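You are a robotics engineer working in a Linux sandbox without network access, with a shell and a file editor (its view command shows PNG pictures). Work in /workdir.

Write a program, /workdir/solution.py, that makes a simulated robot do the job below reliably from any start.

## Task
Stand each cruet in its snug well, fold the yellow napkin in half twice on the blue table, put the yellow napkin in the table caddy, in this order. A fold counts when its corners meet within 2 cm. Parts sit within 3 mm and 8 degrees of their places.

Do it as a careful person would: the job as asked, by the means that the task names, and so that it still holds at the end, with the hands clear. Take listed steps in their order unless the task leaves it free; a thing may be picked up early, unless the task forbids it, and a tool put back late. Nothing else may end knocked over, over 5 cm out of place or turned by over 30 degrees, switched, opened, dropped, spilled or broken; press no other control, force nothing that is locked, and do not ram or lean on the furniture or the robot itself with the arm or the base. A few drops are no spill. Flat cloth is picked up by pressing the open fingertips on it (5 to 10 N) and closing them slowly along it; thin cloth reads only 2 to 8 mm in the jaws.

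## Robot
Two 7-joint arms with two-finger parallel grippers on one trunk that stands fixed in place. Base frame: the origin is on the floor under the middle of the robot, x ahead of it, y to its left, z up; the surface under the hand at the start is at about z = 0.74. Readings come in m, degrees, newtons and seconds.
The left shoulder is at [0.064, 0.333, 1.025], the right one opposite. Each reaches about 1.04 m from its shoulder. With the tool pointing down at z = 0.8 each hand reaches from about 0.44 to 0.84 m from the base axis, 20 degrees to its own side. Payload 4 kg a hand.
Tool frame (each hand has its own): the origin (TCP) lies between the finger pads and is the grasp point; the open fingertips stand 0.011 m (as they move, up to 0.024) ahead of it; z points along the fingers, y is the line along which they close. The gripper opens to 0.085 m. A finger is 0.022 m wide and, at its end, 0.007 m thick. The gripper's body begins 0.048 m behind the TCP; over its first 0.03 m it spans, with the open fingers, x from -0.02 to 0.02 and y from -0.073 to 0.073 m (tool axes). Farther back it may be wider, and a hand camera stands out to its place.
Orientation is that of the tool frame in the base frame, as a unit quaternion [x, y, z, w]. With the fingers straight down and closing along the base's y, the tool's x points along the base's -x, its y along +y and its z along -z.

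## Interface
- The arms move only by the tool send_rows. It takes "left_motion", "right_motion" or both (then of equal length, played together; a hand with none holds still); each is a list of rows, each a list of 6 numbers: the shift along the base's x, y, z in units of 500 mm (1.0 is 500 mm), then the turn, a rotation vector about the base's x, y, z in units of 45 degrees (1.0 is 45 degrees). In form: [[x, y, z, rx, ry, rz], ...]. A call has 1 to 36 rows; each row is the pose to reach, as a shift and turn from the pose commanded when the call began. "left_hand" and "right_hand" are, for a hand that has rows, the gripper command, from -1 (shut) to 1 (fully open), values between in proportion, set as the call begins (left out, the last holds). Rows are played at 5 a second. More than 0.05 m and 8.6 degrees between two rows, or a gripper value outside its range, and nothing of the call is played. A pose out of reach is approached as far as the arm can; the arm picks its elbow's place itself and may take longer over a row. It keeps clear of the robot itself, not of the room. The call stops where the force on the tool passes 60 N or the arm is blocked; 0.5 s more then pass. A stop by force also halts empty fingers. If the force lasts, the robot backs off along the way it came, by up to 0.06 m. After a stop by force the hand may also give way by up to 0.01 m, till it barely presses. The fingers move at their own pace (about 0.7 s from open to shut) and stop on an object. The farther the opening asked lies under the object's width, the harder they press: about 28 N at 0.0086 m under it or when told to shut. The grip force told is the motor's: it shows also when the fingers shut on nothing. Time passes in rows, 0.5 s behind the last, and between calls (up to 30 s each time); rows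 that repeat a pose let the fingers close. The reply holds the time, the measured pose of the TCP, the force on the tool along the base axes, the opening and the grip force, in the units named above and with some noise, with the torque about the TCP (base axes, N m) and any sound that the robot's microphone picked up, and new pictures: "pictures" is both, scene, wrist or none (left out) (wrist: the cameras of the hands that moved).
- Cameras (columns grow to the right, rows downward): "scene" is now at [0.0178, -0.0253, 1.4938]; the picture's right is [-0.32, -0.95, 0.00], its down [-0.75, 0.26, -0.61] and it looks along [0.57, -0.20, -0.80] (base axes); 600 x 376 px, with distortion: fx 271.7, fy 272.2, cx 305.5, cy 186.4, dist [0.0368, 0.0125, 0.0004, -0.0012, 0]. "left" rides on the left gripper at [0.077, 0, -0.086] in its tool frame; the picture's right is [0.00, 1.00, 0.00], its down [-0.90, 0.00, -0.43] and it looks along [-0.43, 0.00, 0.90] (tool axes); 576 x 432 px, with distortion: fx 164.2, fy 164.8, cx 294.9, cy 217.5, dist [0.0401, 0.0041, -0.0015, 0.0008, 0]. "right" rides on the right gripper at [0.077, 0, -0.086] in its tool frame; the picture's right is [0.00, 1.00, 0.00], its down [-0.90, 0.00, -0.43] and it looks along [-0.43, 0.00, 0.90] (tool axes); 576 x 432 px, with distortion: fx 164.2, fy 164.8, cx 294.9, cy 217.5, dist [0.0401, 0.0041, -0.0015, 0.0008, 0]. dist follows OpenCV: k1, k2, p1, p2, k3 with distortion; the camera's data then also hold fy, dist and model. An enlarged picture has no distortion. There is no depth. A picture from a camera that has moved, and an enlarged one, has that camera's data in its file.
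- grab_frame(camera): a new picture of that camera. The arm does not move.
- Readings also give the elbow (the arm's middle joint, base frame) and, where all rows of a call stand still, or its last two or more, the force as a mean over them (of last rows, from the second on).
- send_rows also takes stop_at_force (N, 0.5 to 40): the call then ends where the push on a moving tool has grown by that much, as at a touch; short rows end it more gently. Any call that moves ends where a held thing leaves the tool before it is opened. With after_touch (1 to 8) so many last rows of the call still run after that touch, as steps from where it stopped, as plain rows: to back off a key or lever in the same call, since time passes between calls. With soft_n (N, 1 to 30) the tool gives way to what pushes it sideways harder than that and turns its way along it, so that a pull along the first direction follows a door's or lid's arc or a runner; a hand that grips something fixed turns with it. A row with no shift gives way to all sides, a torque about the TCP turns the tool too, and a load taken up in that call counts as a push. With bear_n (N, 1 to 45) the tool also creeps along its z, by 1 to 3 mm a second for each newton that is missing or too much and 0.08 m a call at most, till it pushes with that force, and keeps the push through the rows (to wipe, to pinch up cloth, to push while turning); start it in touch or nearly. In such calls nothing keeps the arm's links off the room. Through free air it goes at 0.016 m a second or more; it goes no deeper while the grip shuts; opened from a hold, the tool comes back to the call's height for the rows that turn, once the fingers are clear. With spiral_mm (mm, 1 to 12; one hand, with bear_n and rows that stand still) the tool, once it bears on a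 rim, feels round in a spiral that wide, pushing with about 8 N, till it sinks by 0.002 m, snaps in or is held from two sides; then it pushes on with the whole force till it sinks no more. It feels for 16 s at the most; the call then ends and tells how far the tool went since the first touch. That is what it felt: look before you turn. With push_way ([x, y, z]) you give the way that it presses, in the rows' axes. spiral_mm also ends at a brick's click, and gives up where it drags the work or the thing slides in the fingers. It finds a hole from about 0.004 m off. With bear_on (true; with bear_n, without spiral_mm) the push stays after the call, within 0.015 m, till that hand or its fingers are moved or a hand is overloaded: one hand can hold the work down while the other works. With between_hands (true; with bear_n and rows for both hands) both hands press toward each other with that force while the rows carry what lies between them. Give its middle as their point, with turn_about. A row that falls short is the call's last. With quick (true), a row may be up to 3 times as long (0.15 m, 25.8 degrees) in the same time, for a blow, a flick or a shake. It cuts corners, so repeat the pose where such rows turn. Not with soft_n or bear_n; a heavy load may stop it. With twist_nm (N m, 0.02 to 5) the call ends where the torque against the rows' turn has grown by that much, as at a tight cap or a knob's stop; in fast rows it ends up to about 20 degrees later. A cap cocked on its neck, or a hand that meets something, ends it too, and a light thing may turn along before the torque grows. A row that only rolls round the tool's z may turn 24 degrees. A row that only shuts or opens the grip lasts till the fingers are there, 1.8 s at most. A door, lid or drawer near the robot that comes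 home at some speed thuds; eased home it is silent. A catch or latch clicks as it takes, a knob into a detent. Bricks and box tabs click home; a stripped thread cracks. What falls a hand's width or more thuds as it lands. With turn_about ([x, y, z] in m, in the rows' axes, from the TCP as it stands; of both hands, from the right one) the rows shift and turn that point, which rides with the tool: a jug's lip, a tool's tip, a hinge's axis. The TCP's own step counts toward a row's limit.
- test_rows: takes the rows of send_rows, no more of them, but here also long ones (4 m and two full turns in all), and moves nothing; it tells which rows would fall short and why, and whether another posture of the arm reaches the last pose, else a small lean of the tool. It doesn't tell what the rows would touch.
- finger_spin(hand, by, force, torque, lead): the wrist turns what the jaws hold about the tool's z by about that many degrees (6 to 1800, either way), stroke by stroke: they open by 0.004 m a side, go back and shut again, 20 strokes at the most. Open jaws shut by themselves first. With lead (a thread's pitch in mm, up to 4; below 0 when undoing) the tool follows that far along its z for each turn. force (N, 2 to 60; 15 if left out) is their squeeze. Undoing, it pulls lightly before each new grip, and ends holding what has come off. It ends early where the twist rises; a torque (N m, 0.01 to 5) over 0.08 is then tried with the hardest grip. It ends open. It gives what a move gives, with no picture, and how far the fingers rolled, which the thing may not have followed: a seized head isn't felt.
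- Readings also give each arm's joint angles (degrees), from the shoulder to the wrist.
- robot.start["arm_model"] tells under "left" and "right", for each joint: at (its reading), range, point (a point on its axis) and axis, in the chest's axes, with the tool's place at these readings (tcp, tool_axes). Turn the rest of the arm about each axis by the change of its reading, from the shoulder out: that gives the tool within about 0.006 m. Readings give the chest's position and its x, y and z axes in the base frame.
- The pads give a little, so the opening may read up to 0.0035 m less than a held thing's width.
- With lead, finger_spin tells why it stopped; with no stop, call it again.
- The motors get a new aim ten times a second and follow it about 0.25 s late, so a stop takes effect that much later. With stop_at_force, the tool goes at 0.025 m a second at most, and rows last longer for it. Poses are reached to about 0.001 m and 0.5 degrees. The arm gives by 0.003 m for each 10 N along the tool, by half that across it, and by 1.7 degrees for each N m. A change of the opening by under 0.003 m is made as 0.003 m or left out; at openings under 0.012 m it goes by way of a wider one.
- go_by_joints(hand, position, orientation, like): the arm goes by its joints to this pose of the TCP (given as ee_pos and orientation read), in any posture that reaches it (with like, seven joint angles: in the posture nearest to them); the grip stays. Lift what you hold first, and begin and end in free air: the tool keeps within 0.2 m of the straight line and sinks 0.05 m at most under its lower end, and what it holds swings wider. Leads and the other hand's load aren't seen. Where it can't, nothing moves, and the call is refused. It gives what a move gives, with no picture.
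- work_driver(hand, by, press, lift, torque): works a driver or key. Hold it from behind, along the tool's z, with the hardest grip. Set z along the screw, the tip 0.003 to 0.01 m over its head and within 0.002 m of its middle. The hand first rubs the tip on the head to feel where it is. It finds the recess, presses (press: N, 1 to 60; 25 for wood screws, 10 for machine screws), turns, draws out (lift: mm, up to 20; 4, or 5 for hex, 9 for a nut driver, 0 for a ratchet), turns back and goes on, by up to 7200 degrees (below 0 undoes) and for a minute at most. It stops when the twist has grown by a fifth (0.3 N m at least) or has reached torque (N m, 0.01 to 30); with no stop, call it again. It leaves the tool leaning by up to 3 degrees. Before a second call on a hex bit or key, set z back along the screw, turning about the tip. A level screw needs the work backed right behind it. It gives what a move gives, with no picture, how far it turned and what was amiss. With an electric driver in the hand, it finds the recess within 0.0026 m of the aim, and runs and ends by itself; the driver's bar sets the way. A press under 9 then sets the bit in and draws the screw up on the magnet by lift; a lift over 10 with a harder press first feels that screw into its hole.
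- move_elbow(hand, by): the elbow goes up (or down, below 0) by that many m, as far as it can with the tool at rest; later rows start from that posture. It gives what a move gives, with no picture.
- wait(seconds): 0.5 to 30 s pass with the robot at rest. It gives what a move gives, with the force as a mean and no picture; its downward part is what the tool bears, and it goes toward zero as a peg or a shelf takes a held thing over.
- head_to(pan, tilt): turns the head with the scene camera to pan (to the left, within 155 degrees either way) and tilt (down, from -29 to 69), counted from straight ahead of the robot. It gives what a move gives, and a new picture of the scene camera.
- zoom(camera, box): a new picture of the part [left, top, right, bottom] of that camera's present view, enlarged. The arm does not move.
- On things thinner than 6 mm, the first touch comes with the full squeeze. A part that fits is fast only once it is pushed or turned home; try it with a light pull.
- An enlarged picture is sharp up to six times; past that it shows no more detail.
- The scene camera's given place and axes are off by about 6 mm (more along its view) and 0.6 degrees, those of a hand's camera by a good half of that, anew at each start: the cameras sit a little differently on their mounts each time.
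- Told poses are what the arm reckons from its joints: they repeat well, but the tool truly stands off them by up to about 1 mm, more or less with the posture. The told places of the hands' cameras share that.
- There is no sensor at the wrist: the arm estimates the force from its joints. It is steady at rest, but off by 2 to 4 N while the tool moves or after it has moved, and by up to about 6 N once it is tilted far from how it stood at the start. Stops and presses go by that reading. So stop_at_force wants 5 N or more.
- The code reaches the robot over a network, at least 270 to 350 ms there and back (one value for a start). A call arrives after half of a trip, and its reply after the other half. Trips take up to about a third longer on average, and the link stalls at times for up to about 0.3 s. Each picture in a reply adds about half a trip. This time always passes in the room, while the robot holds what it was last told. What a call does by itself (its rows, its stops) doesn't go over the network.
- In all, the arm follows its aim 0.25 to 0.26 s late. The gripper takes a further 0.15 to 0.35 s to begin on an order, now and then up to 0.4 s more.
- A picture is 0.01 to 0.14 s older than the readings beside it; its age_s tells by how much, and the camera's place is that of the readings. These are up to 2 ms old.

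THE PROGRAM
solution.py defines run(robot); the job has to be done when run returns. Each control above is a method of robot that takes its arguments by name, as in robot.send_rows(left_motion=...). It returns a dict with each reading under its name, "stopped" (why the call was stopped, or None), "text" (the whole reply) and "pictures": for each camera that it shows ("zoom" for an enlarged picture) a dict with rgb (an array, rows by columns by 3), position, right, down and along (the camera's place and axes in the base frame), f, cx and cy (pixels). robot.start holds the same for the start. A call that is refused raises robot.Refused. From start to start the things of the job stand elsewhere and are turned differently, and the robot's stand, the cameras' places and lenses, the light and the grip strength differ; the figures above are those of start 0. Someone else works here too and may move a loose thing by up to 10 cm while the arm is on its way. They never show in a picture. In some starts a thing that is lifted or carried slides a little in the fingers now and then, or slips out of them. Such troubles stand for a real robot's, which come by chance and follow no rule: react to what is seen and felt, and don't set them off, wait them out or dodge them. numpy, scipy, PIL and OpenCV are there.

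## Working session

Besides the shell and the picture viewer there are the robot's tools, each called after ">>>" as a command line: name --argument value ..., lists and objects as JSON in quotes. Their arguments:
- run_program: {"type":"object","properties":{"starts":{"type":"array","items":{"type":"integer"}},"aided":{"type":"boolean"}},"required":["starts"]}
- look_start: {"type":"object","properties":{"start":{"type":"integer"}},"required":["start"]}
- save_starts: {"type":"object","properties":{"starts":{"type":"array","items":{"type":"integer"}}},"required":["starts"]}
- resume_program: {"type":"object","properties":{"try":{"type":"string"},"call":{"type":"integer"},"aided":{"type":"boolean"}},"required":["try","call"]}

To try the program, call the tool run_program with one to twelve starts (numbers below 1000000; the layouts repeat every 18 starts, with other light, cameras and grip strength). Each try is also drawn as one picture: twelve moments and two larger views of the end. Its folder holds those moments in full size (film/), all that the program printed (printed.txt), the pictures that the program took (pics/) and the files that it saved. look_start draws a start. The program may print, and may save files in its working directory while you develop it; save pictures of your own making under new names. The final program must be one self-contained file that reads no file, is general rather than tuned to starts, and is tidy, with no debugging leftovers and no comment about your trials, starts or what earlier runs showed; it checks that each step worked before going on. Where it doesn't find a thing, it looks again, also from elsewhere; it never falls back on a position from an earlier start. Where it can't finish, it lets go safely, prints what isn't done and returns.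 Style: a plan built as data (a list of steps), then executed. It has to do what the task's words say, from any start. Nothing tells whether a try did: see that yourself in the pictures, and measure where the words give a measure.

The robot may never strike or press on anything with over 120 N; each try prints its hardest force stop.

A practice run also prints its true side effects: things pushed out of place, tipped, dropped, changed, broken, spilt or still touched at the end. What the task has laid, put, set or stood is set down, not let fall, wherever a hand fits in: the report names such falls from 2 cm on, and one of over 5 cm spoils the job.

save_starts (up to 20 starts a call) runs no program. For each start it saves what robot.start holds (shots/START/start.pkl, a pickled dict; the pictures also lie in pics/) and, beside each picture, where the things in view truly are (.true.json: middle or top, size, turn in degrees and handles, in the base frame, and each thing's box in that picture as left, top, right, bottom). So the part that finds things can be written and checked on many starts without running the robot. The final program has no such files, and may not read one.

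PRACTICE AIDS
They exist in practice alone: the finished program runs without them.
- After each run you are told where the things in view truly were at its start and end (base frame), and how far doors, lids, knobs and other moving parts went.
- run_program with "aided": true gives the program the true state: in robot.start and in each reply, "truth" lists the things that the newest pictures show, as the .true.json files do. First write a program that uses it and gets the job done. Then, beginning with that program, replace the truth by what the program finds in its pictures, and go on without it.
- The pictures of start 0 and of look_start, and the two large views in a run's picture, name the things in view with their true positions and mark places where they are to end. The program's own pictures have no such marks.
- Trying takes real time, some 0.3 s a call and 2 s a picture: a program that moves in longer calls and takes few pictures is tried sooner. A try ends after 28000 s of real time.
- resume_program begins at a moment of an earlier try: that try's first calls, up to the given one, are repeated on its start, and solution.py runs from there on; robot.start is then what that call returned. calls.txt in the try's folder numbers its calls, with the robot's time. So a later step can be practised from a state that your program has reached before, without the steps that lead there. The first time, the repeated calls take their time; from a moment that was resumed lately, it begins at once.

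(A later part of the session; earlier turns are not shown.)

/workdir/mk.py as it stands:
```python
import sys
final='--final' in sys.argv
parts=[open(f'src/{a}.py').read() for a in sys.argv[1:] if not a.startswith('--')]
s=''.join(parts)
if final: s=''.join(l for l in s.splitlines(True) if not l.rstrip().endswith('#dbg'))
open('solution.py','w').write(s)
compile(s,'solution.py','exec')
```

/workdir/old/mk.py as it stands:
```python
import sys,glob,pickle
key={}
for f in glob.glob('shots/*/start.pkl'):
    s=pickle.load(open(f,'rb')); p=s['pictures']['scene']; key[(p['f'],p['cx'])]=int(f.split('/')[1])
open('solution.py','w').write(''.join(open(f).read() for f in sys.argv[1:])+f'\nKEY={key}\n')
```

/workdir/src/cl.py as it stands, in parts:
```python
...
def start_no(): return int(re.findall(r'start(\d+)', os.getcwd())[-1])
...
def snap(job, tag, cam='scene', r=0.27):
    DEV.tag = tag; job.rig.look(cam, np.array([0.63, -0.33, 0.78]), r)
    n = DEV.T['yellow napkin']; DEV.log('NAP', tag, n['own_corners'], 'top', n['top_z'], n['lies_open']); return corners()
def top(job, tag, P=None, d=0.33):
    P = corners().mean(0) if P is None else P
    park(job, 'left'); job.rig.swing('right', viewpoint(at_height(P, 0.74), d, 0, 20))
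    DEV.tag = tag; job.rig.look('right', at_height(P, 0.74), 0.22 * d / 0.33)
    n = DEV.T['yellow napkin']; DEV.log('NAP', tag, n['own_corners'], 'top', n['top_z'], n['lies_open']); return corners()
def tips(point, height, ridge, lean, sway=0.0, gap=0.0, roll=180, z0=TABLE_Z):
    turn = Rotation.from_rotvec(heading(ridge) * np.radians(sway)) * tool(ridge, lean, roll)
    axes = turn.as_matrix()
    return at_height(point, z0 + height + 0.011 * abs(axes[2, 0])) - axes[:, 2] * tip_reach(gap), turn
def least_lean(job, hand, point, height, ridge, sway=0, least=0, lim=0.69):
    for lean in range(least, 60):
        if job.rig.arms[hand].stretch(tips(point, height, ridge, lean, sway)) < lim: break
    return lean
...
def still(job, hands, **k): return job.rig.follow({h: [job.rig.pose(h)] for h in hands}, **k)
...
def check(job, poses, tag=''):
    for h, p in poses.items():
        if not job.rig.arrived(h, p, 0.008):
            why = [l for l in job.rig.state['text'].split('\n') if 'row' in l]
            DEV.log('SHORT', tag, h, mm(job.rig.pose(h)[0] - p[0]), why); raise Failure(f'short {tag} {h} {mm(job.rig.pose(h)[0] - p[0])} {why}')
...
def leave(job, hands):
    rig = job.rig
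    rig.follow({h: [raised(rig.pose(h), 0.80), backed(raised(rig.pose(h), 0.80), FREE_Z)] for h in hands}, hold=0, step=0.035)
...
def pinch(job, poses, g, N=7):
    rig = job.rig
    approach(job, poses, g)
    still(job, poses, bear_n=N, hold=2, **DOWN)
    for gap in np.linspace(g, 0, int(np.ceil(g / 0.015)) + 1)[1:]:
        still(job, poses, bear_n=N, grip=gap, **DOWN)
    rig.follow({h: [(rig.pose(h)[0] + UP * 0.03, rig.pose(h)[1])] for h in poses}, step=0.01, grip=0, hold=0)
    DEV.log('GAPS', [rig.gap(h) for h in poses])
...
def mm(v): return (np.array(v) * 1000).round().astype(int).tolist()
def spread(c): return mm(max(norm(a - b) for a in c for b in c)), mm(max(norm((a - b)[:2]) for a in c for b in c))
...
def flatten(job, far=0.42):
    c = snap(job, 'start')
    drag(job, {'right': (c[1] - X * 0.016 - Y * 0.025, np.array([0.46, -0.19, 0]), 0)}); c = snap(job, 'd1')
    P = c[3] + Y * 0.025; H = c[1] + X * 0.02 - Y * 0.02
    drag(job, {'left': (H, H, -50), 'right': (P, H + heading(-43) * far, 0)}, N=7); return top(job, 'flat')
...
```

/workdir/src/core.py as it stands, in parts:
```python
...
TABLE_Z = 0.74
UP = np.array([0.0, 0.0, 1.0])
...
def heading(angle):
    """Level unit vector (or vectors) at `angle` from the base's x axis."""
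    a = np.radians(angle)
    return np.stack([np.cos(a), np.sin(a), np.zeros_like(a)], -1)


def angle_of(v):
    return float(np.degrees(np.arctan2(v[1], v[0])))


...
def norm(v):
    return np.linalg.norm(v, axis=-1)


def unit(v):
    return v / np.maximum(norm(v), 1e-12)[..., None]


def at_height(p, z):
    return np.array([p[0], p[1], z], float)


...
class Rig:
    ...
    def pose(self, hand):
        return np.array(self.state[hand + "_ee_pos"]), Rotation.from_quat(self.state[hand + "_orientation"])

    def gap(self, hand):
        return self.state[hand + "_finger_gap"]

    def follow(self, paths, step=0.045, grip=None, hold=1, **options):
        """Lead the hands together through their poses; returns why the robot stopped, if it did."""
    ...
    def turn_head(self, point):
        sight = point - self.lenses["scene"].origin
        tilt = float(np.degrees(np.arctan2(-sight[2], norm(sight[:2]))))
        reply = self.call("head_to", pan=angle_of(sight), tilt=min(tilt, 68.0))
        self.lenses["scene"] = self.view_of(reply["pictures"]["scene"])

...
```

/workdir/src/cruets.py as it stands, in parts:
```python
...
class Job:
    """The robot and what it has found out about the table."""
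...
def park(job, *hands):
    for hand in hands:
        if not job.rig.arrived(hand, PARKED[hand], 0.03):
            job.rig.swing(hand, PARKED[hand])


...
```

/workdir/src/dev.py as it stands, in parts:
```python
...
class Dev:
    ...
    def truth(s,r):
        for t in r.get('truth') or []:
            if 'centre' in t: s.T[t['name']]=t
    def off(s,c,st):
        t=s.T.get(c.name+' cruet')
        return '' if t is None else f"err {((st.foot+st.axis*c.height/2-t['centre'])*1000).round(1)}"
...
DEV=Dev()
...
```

View /workdir/my/a.png

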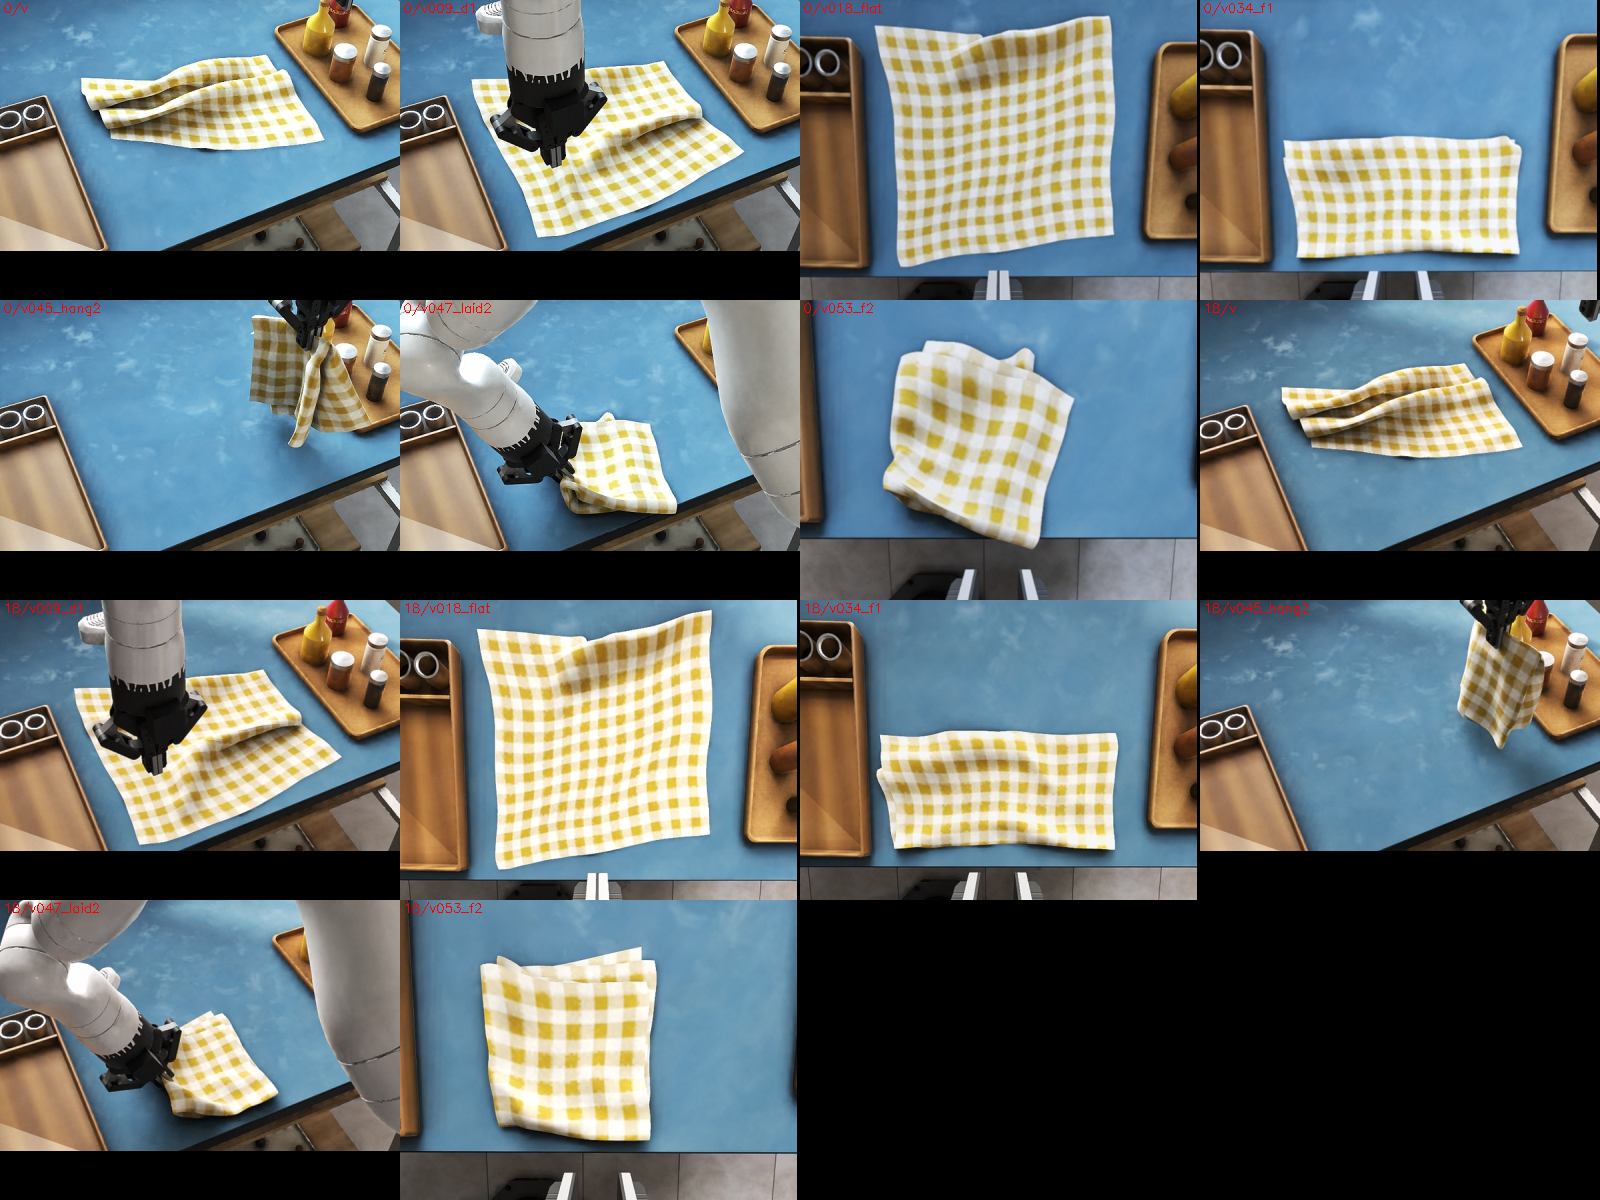

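```bash
cd /workdir; sed -n 1,200p src/x1.py | cut -c1-220 | tail -n 75; echo ------; cat src/x2.py | cut -c1-220 | tail -40; echo -----; cat src/x3.py | cut -c1-220; ls old
```

```text
    return max(options, key=lambda o: o[0])

def run(robot):
    rig = Rig(robot); DEV.truth(robot.start); T = DEV.T; arm = rig.arms['right']
    def look(tag, *a): DEV.tag = tag; return rig.look(*a)
    rig.move('left', (np.array([0.36, 0.36, 1.08]), rig.pose('left')[1]))
    rig.swing('right', (np.array([0.33, -0.72, 1.08]), tool(-50, 0)))
    look('table', 'scene', np.array([0.68, -0.30, 0.75]), 0.55)
    look('scruets', 'scene', np.array([0.60, -0.67, 0.77]), 0.24)
    cad = T['table caddy']
    def well(c): cad = T['table caddy']; return at_height(cad['centre'], WELL_FLOOR_Z) + heading(cad['yaw']) * c.well + heading(cad['yaw'] + 90) * 0.114
    def foot(c): t = T[c.name + ' cruet']; return at_height(t['centre'], t['foot_top_z'][0])
    look('scaddy', 'scene', np.array(cad['centre']), 0.22)
    C = at_height(np.mean([foot(c) for c in CRUETS], 0), 0.78)
    for i, (dy, tilt, roll) in enumerate([(-35, 40, 180), (35, 40, 180), (0, 15, 180)]):
        R = tool(arm.bearing(C) + dy, tilt, roll); ax = R.apply([-0.43, 0, 0.90]); dn = R.apply([-0.90, 0, -0.43])
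        p = C - 0.34 * unit(ax - 0.15 * dn) - R.apply([0.077, 0, -0.086])
        rig.swing('right', (p, R)); look(f'survey{i}', 'right', C, 0.2)
    M = at_height(well(CRUETS[3]), RING_Z)
    for i, (dy, tilt, roll, d) in enumerate([(0, 45, 100, 0.17), (0, 68, 180, 0.2), (0, 45, 260, 0.17), (0, 42, 180, 0.15)]):
        R = tool(arm.bearing(M) + dy, tilt, roll)
        rig.swing('right', (M - R.apply([0.03, 0, d]), R)); look(f'cal{i}', 'right', M, 0.16)
    left = list(CRUETS); done = []
    while left:
        plans = []
        for c in left:
            obs = [p for o in left if o != c for p in posts(o, foot(o))] + [p for o in done for p in posts(o, well(o))]
            plans.append((c, obs, plan_carry(arm, c, foot(c), well(c), obs)))
            if min(plans[-1][2][2][1], plans[-1][2][3][1]) > 0.006: break
        c, obs, (sc, tilt, a, b) = max(plans, key=lambda p: min(p[2][2][1], p[2][3][1]))
        DEV.log('PLAN', c.name, tilt, round(a[1], 4), round(b[1], 4))
        R = a[2][1]; g = c.diameter + 0.014
        top = max(rig.pose('right')[0][2], 0.90)
        rig.move('right', (at_height(rig.pose('right')[0], top), rig.pose('right')[1]), (at_height(a[2][0], 0.90) - heading(angle_of(R.apply(UP))) * 0.04, R), grip=0.085)
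        for k in range(3):
            f0 = foot(c); look(c.name + '_hover', 'right', f0 + UP * c.height / 2, 0.08)
            if norm(foot(c) - f0) < 0.003: break
            print('moved', c.name, foot(c) - f0, rig.state['time'])
            obs = [p for o in left if o != c for p in posts(o, foot(o))] + [p for o in done for p in posts(o, well(o))]
            sc, tilt, a, b = plan_carry(arm, c, foot(c), well(c), obs); R = a[2][1]
            rig.move('right', (at_height(a[2][0], 0.90) - heading(angle_of(R.apply(UP))) * 0.04, R))
        f0 = foot(c); G = f0 + UP * GRASP_HEIGHT
        rig.move('right', (at_height(G, 0.90), R), (at_height(G, f0[2] + c.height + 0.028), R), grip=g)
        look(c.name + '_near', 'right', f0 + UP * c.height * 0.7, 0.05)
        if norm(foot(c) - f0) > 0.003: print('moved late', c.name, foot(c) - f0); rig.shift('right', UP * 0.06); continue
        rig.move('right', (G, R), step=0.02, stop_at_force=10)
        rig.grip('right', 0.0); look(c.name + '_held', 'right', G, 0.05); gap = rig.gap('right')
        def inhand():
            t = T[c.name + ' cruet']; p, r = rig.pose('right'); y = angle_of(r.apply(UP))
            return Rotation.from_euler('z', -y, degrees=True).apply(np.array(t['centre']) - p).round(4), t['tilt']
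        h0 = inhand()
        W = well(c) + UP * GRASP_HEIGHT; R2 = b[2][1]; back = W - heading(angle_of(R2.apply(UP))) * 0.06
        sp = np.vstack([hand_spheres(c.diameter), np.r_[R.inv().apply(UP * (c.diameter / 2 - GRASP_HEIGHT - 0.005)), c.diameter / 2 + 0.003]])
        for z in np.arange(0.85, 0.95, 0.01):
            if min(clearance((at_height(G + (back - G) * s, z), tool(angle_of(R.apply(UP)) * (1 - s) + s * angle_of(R2.apply(UP)), tilt)), sp, obs) for s in np.linspace(0.03, 1, 30)) > 0.01: break
        st = rig.move('right', (at_height(G, z), R), (at_height(back, z), R2), step=0.035, hold=2)
        look(c.name + '_well', 'right', at_height(W, RING_Z), 0.09); look(c.name + '_carried', 'right', rig.pose('right')[0], 0.05)
        h1 = inhand(); DEV.log('INHAND', c.name, gap, h0, h1, z)
        if st or norm(h1[0] - h0[0]) > 0.0018 or h1[1] > 2: print(c.name, 'slid', ((h1[0] - h0[0]) * 1000).round().tolist(), h1[1], st, rig.gap('right'))
        if st or rig.gap('right') < c.diameter - 0.008:
            look(c.name + '_lost', 'scene', np.array([0.68, -0.30, 0.75]), 0.55); print(T[c.name + ' cruet']); left.remove(c); continue
        W = well(c) + UP * GRASP_HEIGHT
        rig.move('right', (at_height(W, z), R2), (at_height(W, RING_Z + GRASP_HEIGHT + 0.008), R2), step=0.03, hold=2)
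        rig.move('right', (W - UP * 0.004, R2), step=0.01, stop_at_force=10)
        if rig.pose('right')[0][2] > W[2] + 0.004:
            DEV.log(c.name, 'rim at', rig.pose('right')[0][2] - GRASP_HEIGHT)
            rig.shift('right', np.zeros(3), hold=2, bear_n=10, push_way=[0, 0, -1], spiral_mm=5)
        DEV.log('SEAT', c.name, rig.pose('right')[0] - W)
        rig.grip('right', c.diameter + 0.006)
        rig.move('right', (at_height(W, 0.90), R2), step=0.03)
        look(c.name + '_stood', 'right', W, 0.08)
        left.remove(c); done.append(c)
    DEV.log([(c.name[:3], ((foot(c) - well(c)) * 1000).round().astype(int).tolist(), T[c.name + ' cruet']['tilt']) for c in done])
    rig.shift('right', UP * 0.08)
    rig.swing('right', (np.array([0.33, -0.72, 1.08]), tool(-50, 0))); look('endtable', 'scene', np.array([0.68, -0.30, 0.75]), 0.55); look('endwells', 'scene', M, 0.16)
------
    ML = (c[0] + c[1]) / 2; MR = c[2] + n * 0.164
    P = {'left': ML - e * 0.025, 'right': MR + e * 0.025}; span = norm((P['left'] - P['right'])[:2])
    DEV.log('mid', ML, MR, span, ridge, 'left edge', norm(c[0] - c[1]))
    lean = {'left': least_lean(job, 'left', P['left'], 0.06, ridge), 'right': 18}
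    pinch(job, {h: tips(P[h], 0.004, ridge, lean[h], gap=g) for h in P}, g)
    def both(mid, ht, u, sway): return {h: tips(np.r_[mid[:2], 0] + heading(u) * s * span / 2, ht, u, lean[h], sway) for h, s in (('left', -1), ('right', 1))}
    def go(pts, **kw):
        w = [both(*p) for p in pts]; rig.follow({h: [q[h] for q in w] for h in P}, **kw)
        DEV.log('short', [mm(rig.pose(h)[0] - w[-1][h][0]) for h in P])
    M = (P['left'] + P['right']) / 2; yc = -0.33
    if rot == 0:
        u = -90; d = -X; E = np.array([0.48, yc, 0]); sg = 1
        go([(M, 0.09, ridge, 8), (M, 0.175, ridge, 20), (E - d * 0.21, 0.175, u, 30)], step=0.015, hold=4)
    else:
        u = 0; d = Y; E = np.array([0.64, -0.25, 0]); sg = -1
        go([(M, 0.09, ridge, 8), (M, 0.175, ridge, 15)] + [(M + (E - d * 0.21 - M) * s, 0.175, ridge + (u - ridge) * s, 15 - 55 * s) for s in np.linspace(0, 1, 7)[1:]], step=0.015, hold=4)
    snap(job, 'hang')
    go([(E - d * 0.17, 0.135, u, sg * 30), (E - d * 0.025, 0.025, u, sg * sway_end), (E, 0.012, u, sg * sway_end)], step=0.012, hold=2); snap(job, 'laid')
    still(job, P, grip=0.02, hold=2)
    rig.follow({h: [(rig.pose(h)[0] + d * 0.02 + UP * 0.03, rig.pose(h)[1]), (rig.pose(h)[0] + d * 0.02 + UP * 0.1, rig.pose(h)[1])] for h in P}, step=0.012, hold=0)
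    c = top(job, 'f1'); print('fold1', mm(c[0] - c[1]), mm(c[3] - c[2]), 'len', mm(norm(c[1] - c[2])), mm(norm(c[0] - c[3])))
    A, B = (c[0] + c[1]) / 2, (c[2] + c[3]) / 2; e = unit(at_height(A - B, 0)); M = (A + B) / 2
    n = heading(angle_of(e) + 90); n = n * np.sign(n @ d); g = 0.045
    if rot == 0:
        ridge = angle_of(-n); Pm = M + n * [0.05, 0.08, 0, 0, 0.03][k]; ln = 15
        pinch(job, {'right': tips(Pm, 0.006, ridge, ln, gap=g)}, g)
        E = Pm + e * 0.08; d = e
        rig.move('right', tips(Pm, 0.175, ridge, ln), tips(E - d * 0.21, 0.175, ridge, ln), step=0.015, hold=4); snap(job, 'hang2')
        rig.move('right', tips(E - d * 0.17, 0.135, ridge, ln), tips(E - d * 0.025, 0.028, ridge, ln, -15), tips(E, 0.016, ridge, ln, -15), step=0.012, hold=2); P = ['right']
    else:
        ridge = angle_of(-n); P = {'left': M + n * 0.135, 'right': M + n * 0.025}; span = 0.11
        lean = {'left': least_lean(job, 'left', P['left'], 0.06, ridge), 'right': -8}
        pinch(job, {h: tips(P[h], 0.006, ridge, lean[h], gap=g) for h in P}, g)
        M = (P['left'] + P['right']) / 2; u = -90; d = -X; E = np.array([0.48, -0.30, 0])
        go([(M, 0.09, ridge, 8), (M, 0.175, ridge, 20), (E - d * 0.21, 0.175, u, 30)], step=0.015, hold=4); snap(job, 'hang2')
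        go([(E - d * 0.17, 0.135, u, 30), (E - d * 0.025, 0.028, u, sway_end), (E, 0.016, u, sway_end)], step=0.012, hold=2)
    snap(job, 'laid2')
    still(job, P, grip=0.025, hold=2)
    rig.follow({h: [(rig.pose(h)[0] + d * 0.02 + UP * 0.03, rig.pose(h)[1]), (rig.pose(h)[0] + d * 0.02 + UP * 0.1, rig.pose(h)[1])] for h in P}, step=0.012, hold=0)
    c = top(job, 'f2', c.mean(0) * 0 + E - d * 0.08, 0.25); print('fold2', spread(c), mm(c - c.mean(0)))
-----

def trial(robot):
    job = Job(robot); rig = job.rig; DEV.truth(robot.start); k = start_no() // 18
    park(job, 'left'); rig.turn_head(np.array([0.6, -0.3, 0.74]))
    c = snap(job, 'start'); X, Y = heading(0), heading(90); g = 0.04
    drag(job, {'right': (c[1] - X * 0.016 - Y * 0.025, np.array([0.46, -0.17, 0]), 0)}); c = snap(job, 'd1')
    P = c[3] + Y * 0.025; H = c[1] + X * 0.015 - Y * 0.015
    drag(job, {'left': (H, H, -50), 'right': (P, H + heading(-44) * 0.37, 0)}); c = top(job, 'd3')
    if k < 2:
        P = c[3] + Y * 0.015 - X * 0.0; H = c[1] + X * 0.015 - Y * 0.015
        drag(job, {'left': (H, H, -50), 'right': (P, P + heading(-30) * [0.04, 0.07][k], 0)}, N=7)
    if k == 2:
        H = c[0] - X * 0.02 - Y * 0.02; P = c[2] + X * 0.02 + Y * 0.02
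        drag(job, {'left': (H, H + heading(60) * 0.05, -35), 'right': (P, P, 0)}, N=7)
    c = top(job, 'flat')
    e = unit(at_height(c[1] - c[2], 0)); ridge = angle_of(-e)
    ML = c[1] + unit(c[0] - c[1]) * 0.166; MR = c[2] + unit(c[3] - Y * 0.02 - c[2]) * 0.166
    P = {'left': ML - e * 0.025, 'right': MR + e * 0.025}; span = norm((P['left'] - P['right'])[:2]); ridge = angle_of(MR - ML)
    DEV.log('mid', ML, MR, span, ridge, 'left edge', norm(c[0] - c[1]))
    lean = {'left': least_lean(job, 'left', P['left'], 0.06, ridge), 'right': 5}
    pinch(job, {h: tips(P[h], 0.004, ridge, lean[h], gap=g) for h in P}, g)
    def both(mid, ht, u, sway, sp=0, dz=0): return {h: tips(np.r_[mid[:2], 0] + heading(u) * s * (span + sp) / 2, ht + s * dz, u, lean[h], sway) for h, s in (('left', -1), ('right', 1))}
    def go(pts, **kw):
        w = [both(*p) for p in pts]; rig.follow({h: [q[h] for q in w] for h in P}, **kw)
    def say(tag):
        c = snap(job, tag); print(tag, mm(c[0] - c[1]), mm(c[3] - c[2]), 'w', mm(norm(c[0] - c[3])), mm(norm(c[1] - c[2])), 'z', mm(c[:, 2].mean() - 0.74))
    M = (P['left'] + P['right']) / 2; E = np.array([0.58, -0.32, 0])
    go([(M, 0.09, ridge, 0), (E, 0.20, -90, 0)], step=0.015, hold=4); say('hang')
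    go([(E + Y * y, 0.2, -90, 0) for y in (0.04, 0, 0.04, 0, 0.04, 0)], step=0.046, hold=6); say('shakey')
e1.py
e2.py
e3.py
e4.py
e5.py
e6.py
e7.py
m1.py
m2.py
mk.py
t1.py
```

```bash
cd /workdir; for r in 006_start0 007_start0 008_start0 009_start0 010_start0; do echo == $r; grep -n -A28 "^def run" runs/$r/solution.py | cut -c1-170 | head -24; done
```

```text
== 006_start0
83:def run(robot):
84-    b = Bot(robot); k = start_no(); print(k, fingerprint(robot))
85-    k = KEY[fingerprint(robot)] // 18
86-    n = nap(robot.start); c = np.array(n['own_corners'])
87-    b.cams = dict(robot.start['pictures'])
88-    r = b.call('go_by_joints', hand='right', position=[0.52,-0.45,0.95], orientation=list(tool(0,10,180).as_quat()))
89-    e = c[1]-c[2]; e[2]=0; e/=np.linalg.norm(e); nrm=np.array([e[1],-e[0],0])
90-    yaw = -12; nrm=np.array([np.cos(np.radians(yaw)),np.sin(np.radians(yaw)),0]); e=np.array([-nrm[1],nrm[0],0])
91-    g, a, d, dy = [(0.055,0.035,0.011,0),(0.075,0.045,0.011,0),(0.055,0.03,0.03,-45),(0.055,0.011,0.035,-90),(0.04,0.027,0.011,0),(0.07,0.02,0.011,0)][k]
92-    P = c[2] + e*a + nrm*d; R = tool(yaw+dy,0,180)
93-    b.path({'right':[(tcp_for(P,R,0.08,g),R),(tcp_for(P,R,0.004,g),R)]},grip={'right':g},hold=2,pictures='wrist')
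94-    pinch(b,'right',g)
95-    p=b.pose('right')[0]
96-    r=b.go('right',p+[0,0,0.04],step=0.01,pictures='wrist'); b.show('right'); brief(r)
97-    zoom_at(b,'scene',p,50)
98-    r=b.path({'right':[(p+[-0.05,-0.01,0.04],None),(p+[-0.05,-0.01,0.005],None)]},step=0.015); b.show('right')
99-    r=b.go('right',p+[-0.05,-0.01,0.005],grip=g,hold=4)
100-    r=b.go('right',p+[-0.05,-0.01,0.12],pictures='wrist'); brief(r)
101-    zoom_at(b,'scene',p,50)
102-
103-KEY={(304.1, 305.5): 3, (282.5, 305.5): 108, (268.4, 305.5): 54, (219.7, 305.5): 162, (308.0, 305.5): 8, (270.7, 305.5): 5, (241.3, 305.5): 17, (237.4, 305.5): 9, (27
== 007_start0
113:def run(robot):
114-    b = Bot(robot); k = KEY[fingerprint(robot)] // 18
115-    pre, g, a, d = [('none',0.04,0.027,0.006),('drag',0.04,0.027,0.011),('pinch',0.04,0.027,0.011),('pinch',0.05,0.032,0.011),('pinch',0.032,0.023,0.011),('drag',0.05
116-    b.cams = dict(robot.start['pictures'])
117-    c = corners(b)
118-    if pre != 'none':
119-        b.go('left', [0.40, 0.15, 1.05], tool(0))
120-        e = c[2]-c[1]; e[2]=0; e/=np.linalg.norm(e); yaw=yawof(e)+90-10; nrm=unit(yaw); e=unit(yaw-90)
121-        R = tool(yaw)
122-        if pre == 'drag':
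123-            P = c[1]+e*0.02+nrm*0.002
124-            b.path({'right':[(tcp_for(P,R,0.15,0),R),(tcp_for(P,R,0.004,0),R)]},grip={'right':0.0},hold=2,pictures='wrist')
125-            b.call('send_rows', right_motion=[[0]*6]*3, bear_n=6)
126-            b.call('send_rows', right_motion=[[-0.14*i/14/0.5,0,0,0,0,0] for i in range(1,15)], bear_n=6); b.show('right','dragged')
127-        else:
128-            P = c[1]+e*0.03+nrm*0.004
129-            b.path({'right':[(tcp_for(P,R,0.15,0.04),R),(tcp_for(P,R,0.004,0.04),R)]},grip={'right':0.04},hold=2,pictures='wrist')
130-            pinch2(b,['right'],0.04)
131-            p=b.pose('right')[0]
132-            b.path({'right':[(p+[0,0,0.09],None),(p+[-0.10,0,0.09],tool(0)),(p+[-0.16,0,0.005],tool(0))]},step=0.02,grip={'right':0})
133-            b.go('right',b.pose('right')[0],grip=0.04,hold=3)
134-        b.go('right',[0.45,-0.42,0.95],tool(0),pictures='wrist') if b.go('right',b.pose('right')[0]+[0,0,0.08]) else 0
135-        brief(b.last,'pre'); c = corners(b)
136-    e = c[1]-c[2]; e[2]=0; e/=np.linalg.norm(e); yaw=yawof(e)-90; nrm=unit(yaw)
== 008_start0
163:def run(robot):
164-    b = Bot(robot); k = KEY[fingerprint(robot)] // 18
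165-    pre, g, a, d = [('none',0.05,0.035,0.004),('drag',0.05,0.035,0.011),('pinch',0.04,0.03,0.011),('pinch',0.05,0.035,0.011)][k]
166-    b.cams = dict(robot.start['pictures'])
167-    c = corners(b)
168-    jump(b,'right',[0.52,-0.45,0.98],tool(0,0,180))
169-    if pre != 'none':
170-        b.go('left', [0.40, 0.15, 1.05], tool(0))
171-        e = c[2]-c[1]; e[2]=0; e/=np.linalg.norm(e); yaw=yawof(e)+90-10; nrm=unit(yaw); e=unit(yaw-90)
172-        R = tool(yaw,0,180)
173-        if pre == 'drag':
174-            P = c[1]+e*0.02+nrm*0.002
175-            b.path({'right':[(tcp_for(P,R,0.15,0),R),(tcp_for(P,R,0.004,0),R)]},grip={'right':0.0},hold=2,pictures='wrist')
176-            b.call('send_rows', right_motion=[[0]*6]*3, bear_n=6)
177-            b.call('send_rows', right_motion=[[-0.14*i/14/0.5,0,0,0,0,0] for i in range(1,15)], bear_n=6); b.show('right','dragged')
178-        else:
179-            P = c[1]+e*0.03+nrm*0.004
180-            b.path({'right':[(tcp_for(P,R,0.15,0.04),R),(tcp_for(P,R,0.004,0.04),R)]},grip={'right':0.04},hold=2,pictures='wrist')
181-            pinch2(b,['right'],0.04)
182-            p=b.pose('right')[0]
183-            b.path({'right':[(p+[0,0,0.09],None),(p+[-0.10,0,0.09],tool(-10,0,180)),(p+[-0.16,0,0.005],tool(-10,0,180))]},step=0.02,grip={'right':0})
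184-            b.go('right',b.pose('right')[0],grip=0.04,hold=3)
185-        b.go('right',[0.5,-0.42,0.95],tool(0,10,180),pictures='wrist') if b.go('right',b.pose('right')[0]+[0,0,0.08]) else 0
186-        brief(b.last,'pre'); c = corners(b)
== 009_start0
190:def run(robot):
191-    b = Bot(robot); k = KEY[fingerprint(robot)] // 18
192-    jump(b,'right',[0.52,-0.45,0.98],tool(0,0,180))
193-    b.go('left', [0.40, 0.15, 1.05], tool(0))
194-    flatten(b,[[1,3,2,0,1,3],[1,2,3,0,1,2,3,0],[3,1,0,2,3,1],[1,3,0,2,1,3,0,2]][k])
195-    top_view(b); c=corners(b); print(sides(c))
196-    g=[0.04,0.055,0.05,0.04][k]
197-    mL=(c[0]+c[1])/2; mR=(c[2]+c[3])/2; e=mL-mR; e[2]=0; e/=np.linalg.norm(e); yaw=yawof(e)-180
198-    ins=[0.05,0.05,0.02,0.07][k]
199-    PL=mL-e*ins; PR=mR+e*ins; span=np.linalg.norm(PL-PR)
200-    pl,RL=lean('left',PL,0.004,yaw,180,g=g); pr,RR=lean('right',PR,0.004,yaw,180,g=g)
201-    jump(b,'left',pl+[-0.1,0.1,0.2],RL,10)
202-    b.path({'left':[(pl+[0,0,0.08],RL),(pl,RL)],'right':[(pr+[0,0,0.08],RR),(pr,RR)]},grip={'left':g,'right':g},hold=2,pictures='wrist')
203-    pinch2(b,['left','right'],g); brief(b.last)
204-    yc=(PL[1]+PR[1])/2; x0=(PL[0]+PR[0])/2
205-    def both(x,ht): return {'left':(tcp_for([x,yc+span/2],RL,ht,0),RL),'right':(tcp_for([x,yc-span/2],RR,ht,0),RR)}
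206-    def run_(pts,**k):
207-        w=[both(*p) for p in pts]
208-        b.path({h:[q[h] for q in w] for h in ['left','right']},**k); b.show('left'); b.show('right'); brief(b.last)
209-    run_([(x0,0.05),(x0,0.165)],step=0.015,grip={'left':0,'right':0},hold=3,pictures='wrist')
210-    run_([(x0+0.02,0.165)],step=0.015,hold=2)
211-    run_([(x0,0.15),(x0-0.08,0.09),(0.49,0.02),(0.48,0.006)],step=0.015,hold=2,pictures='wrist')
212-    b.path({h:[(b.pose(h)[0],None)] for h in SH},grip={h:0.04 for h in SH},hold=4)
213-    b.path({h:[(b.pose(h)[0]+[0,0,0.08],None)] for h in SH},step=0.02)
== 010_start0
219:def run(robot):
220-    b = Bot(robot); k = KEY[fingerprint(robot)] // 18
221-    jump(b,'right',[0.52,-0.45,0.98],tool(0,0,180))
222-    b.go('left', [0.40, 0.15, 1.05], tool(0))
223-    fold1(b, g=[0.04,0.04,0.04,0.05,0.05,0.032][k], sweep=k%2==1)
224-    c=corners(b); A=(c[0]+c[1])/2; B=(c[2]+c[3])/2; e=flat(A-B); yaw=yawof(e)-90; n=unit(yaw); R=tool(yaw,0,180)
225-    mode=['flip','zig','hang','flip','zig','hang'][k]; g=0.05; s0=0.008; dep=[0.075,0.075,0.075,0.04,0.04,0.05][k]
226-    def at(P,ht,R=R): return (tcp_for(P,R,ht,0),R)
227-    P=(A+B)/2+n*dep if mode=='hang' else A+n*dep-e*(s0+g/2)
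228-    b.path({'right':[(tcp_for(P,R,0.08,g),R),(tcp_for(P,R,0.008,g),R)]},grip={'right':g},hold=2,pictures='wrist')
229-    pinch1(b,'right',g)
230-    b.path({'right':[at(P,0.04)]},step=0.012,grip={'right':0},pictures='wrist'); brief(b.last,'lift')
231-    if mode=='flip':
232-        T=B+n*dep+e*(s0+g); M=(P+T)/2
233-        R2=Rot.from_rotvec(n*np.radians(40))*R
234-        b.path({'right':[at(M,0.11),(at(T,0.035)[0],R2)]},step=0.015,hold=2,pictures='wrist'); brief(b.last,'over')
235-        b.path({'right':[(b.pose('right')[0]-e*0.03,None)]},grip={'right':0.06},hold=3,step=0.008)
236-    elif mode=='zig':
237-        Q=A+n*dep-e*0.04
238-        b.path({'right':[at(P-e*0.05,0.2),at(Q+e*0.03,0.33)]},step=0.025,hold=4,pictures='wrist')
239-        b.path({'right':[at(Q,0.29),at(Q-e*0.21,0.125)]},step=0.02,hold=2,pictures='wrist'); brief(b.last,'half')
240-        c=corners(b); T=(c[2]+c[3])/2+n*dep-e*(s0+g)
241-        b.path({'right':[at(T-e*0.1,0.085),at(T-e*0.02,0.025),at(T,0.012)]},step=0.015,hold=2); brief(b.last,'down')
242-        b.path({'right':[(b.pose('right')[0]+e*0.03,None)]},grip={'right':0.06},hold=3,step=0.008)
```

```bash
cd /workdir; cat > src/x5.py <<'EOF'

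EDGE = 0.448
class Hold2:
    """Hands on one line; each has its own twist and lean."""
    def __init__(s, job, P, line, twist, lean, g, h=0.004, N=7):
        s.job, s.lean, s.line, s.twist = job, lean, line, twist; s.M = at_height(np.mean(list(P.values()), 0), 0)
        s.off = {k: (p - s.M)[:2] @ heading(line)[:2] for k, p in P.items()}
        pinch(job, {k: tips(P[k], h, line + twist[k], lean[k], gap=g) for k in P}, g, N)
    def go(s, pts, z0=TABLE_Z, **kw):
        w = [{k: tips(at_height(m, 0) + heading(u) * o, ht, u + s.twist[k] * tw, s.lean[k], sway, z0=z0) for k, o in s.off.items()} for m, ht, u, sway, tw in pts]
        s.job.rig.follow({k: [q[k] for q in w] for k in s.off}, **kw); check(s.job, w[-1], 'hold')
    def release(s, d, g=0.02):
        rig = s.job.rig; still(s.job, s.off, grip=g, hold=2)
        rig.follow({h: [(rig.pose(h)[0] + d * 0.02 + UP * 0.03, rig.pose(h)[1])] for h in s.off}, step=0.012, hold=0); leave(s.job, s.off)
def comb(H, y, sway, tag, hc=0.04, end=0.012):
    F = np.array([EDGE - 0.035, y, 0]); E = np.array([EDGE + 0.19, y, 0])
    H.go([(H.M, 0.09, H.line, 0, 1), (H.M, 0.18, H.line, 0, 1)], step=0.015, hold=0)
    H.go([(H.M + (F - H.M) * s, 0.18, H.line + (-90 - H.line) * s, 0, 1 - s) for s in (0.25, 0.5, 0.75, 1)], step=0.02, hold=3)
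    c = snap(H.job, tag + 'hang'); print(tag, 'hang', [H.job.rig.gap(h) for h in H.off], mm(c[0] - c[1]), mm(c[3] - c[2]), mm(c[1] - c[2]))
    H.go([(F, hc, -90, sway, 0), (E - X * 0.06, hc, -90, sway, 0), (E, end, -90, sway, 0)], step=0.015, hold=2)
    c = snap(H.job, tag + 'laid'); print(tag, 'laid', mm(c[0] - c[1]), mm(c[3] - c[2]), mm(c[1] - c[2]))
    return E
def trial(robot):
    job = Job(robot); rig = job.rig; DEV.truth(robot.start); k = start_no() // 18
    far, sway, g2, dep = [(0.40, 0, 0.06, 0), (0.40, -8, 0.06, 0), (0.39, 0, 0.075, 0), (0.41, -8, 0.075, 0), (0.40, 0, 0.07, 0.055), (0.40, 0, 0.07, 0.083)][k]
    park(job, 'left'); rig.turn_head(np.array([0.6, -0.3, 0.74]))
    c = flatten(job, far)
    e = unit(at_height(c[1] - c[2], 0)); y = -0.315
    ML = c[1] + unit(c[0] - c[1]) * 0.167; MR = c[2] + unit(c[3] - Y * 0.02 - c[2]) * 0.167
    P = {'left': ML - e * 0.025, 'right': MR + e * 0.025}; line = angle_of(MR - ML)
    lean = max(least_lean(job, 'left', P['left'], 0.06, line), least_lean(job, 'left', np.array([EDGE + 0.19, y + 0.142, 0]), 0.04, -90, sway, lim=0.70))
    H = Hold2(job, P, line, {'left': 0, 'right': 0}, {'left': lean, 'right': 5}, 0.04)
    E = comb(H, y, sway, 'f1'); H.release(X)
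    c = top(job, 'f1'); print('fold1', lean, mm(c[0] - c[1]), mm(c[3] - c[2]), 'len', mm(norm(c[1] - c[2])), mm(norm(c[0] - c[3])))
    A, B = (c[0] + c[1]) / 2, (c[2] + c[3]) / 2; M = (A + B) / 2; line = angle_of(A - B) - 90; n = heading(line)
    if dep: H = Hold2(job, {'right': M + n * dep}, line, {'right': 0}, {'right': 0}, g2, 0.006)
    else: H = Hold2(job, {'left': M + n * 0.028, 'right': M + n * 0.138}, line, {'left': -15, 'right': 0}, {'left': 30, 'right': -3}, g2, 0.006)
    E = comb(H, -0.26, sway if not dep else -15, 'f2', end=0.016); H.release(X, 0.025)
    c = top(job, 'f2', E - X * 0.08, 0.25); print('fold2', spread(c), mm(c - c.mean(0)))
EOF
python mk.py core dev sight cruets cl x5
```

```text
(no output)
```

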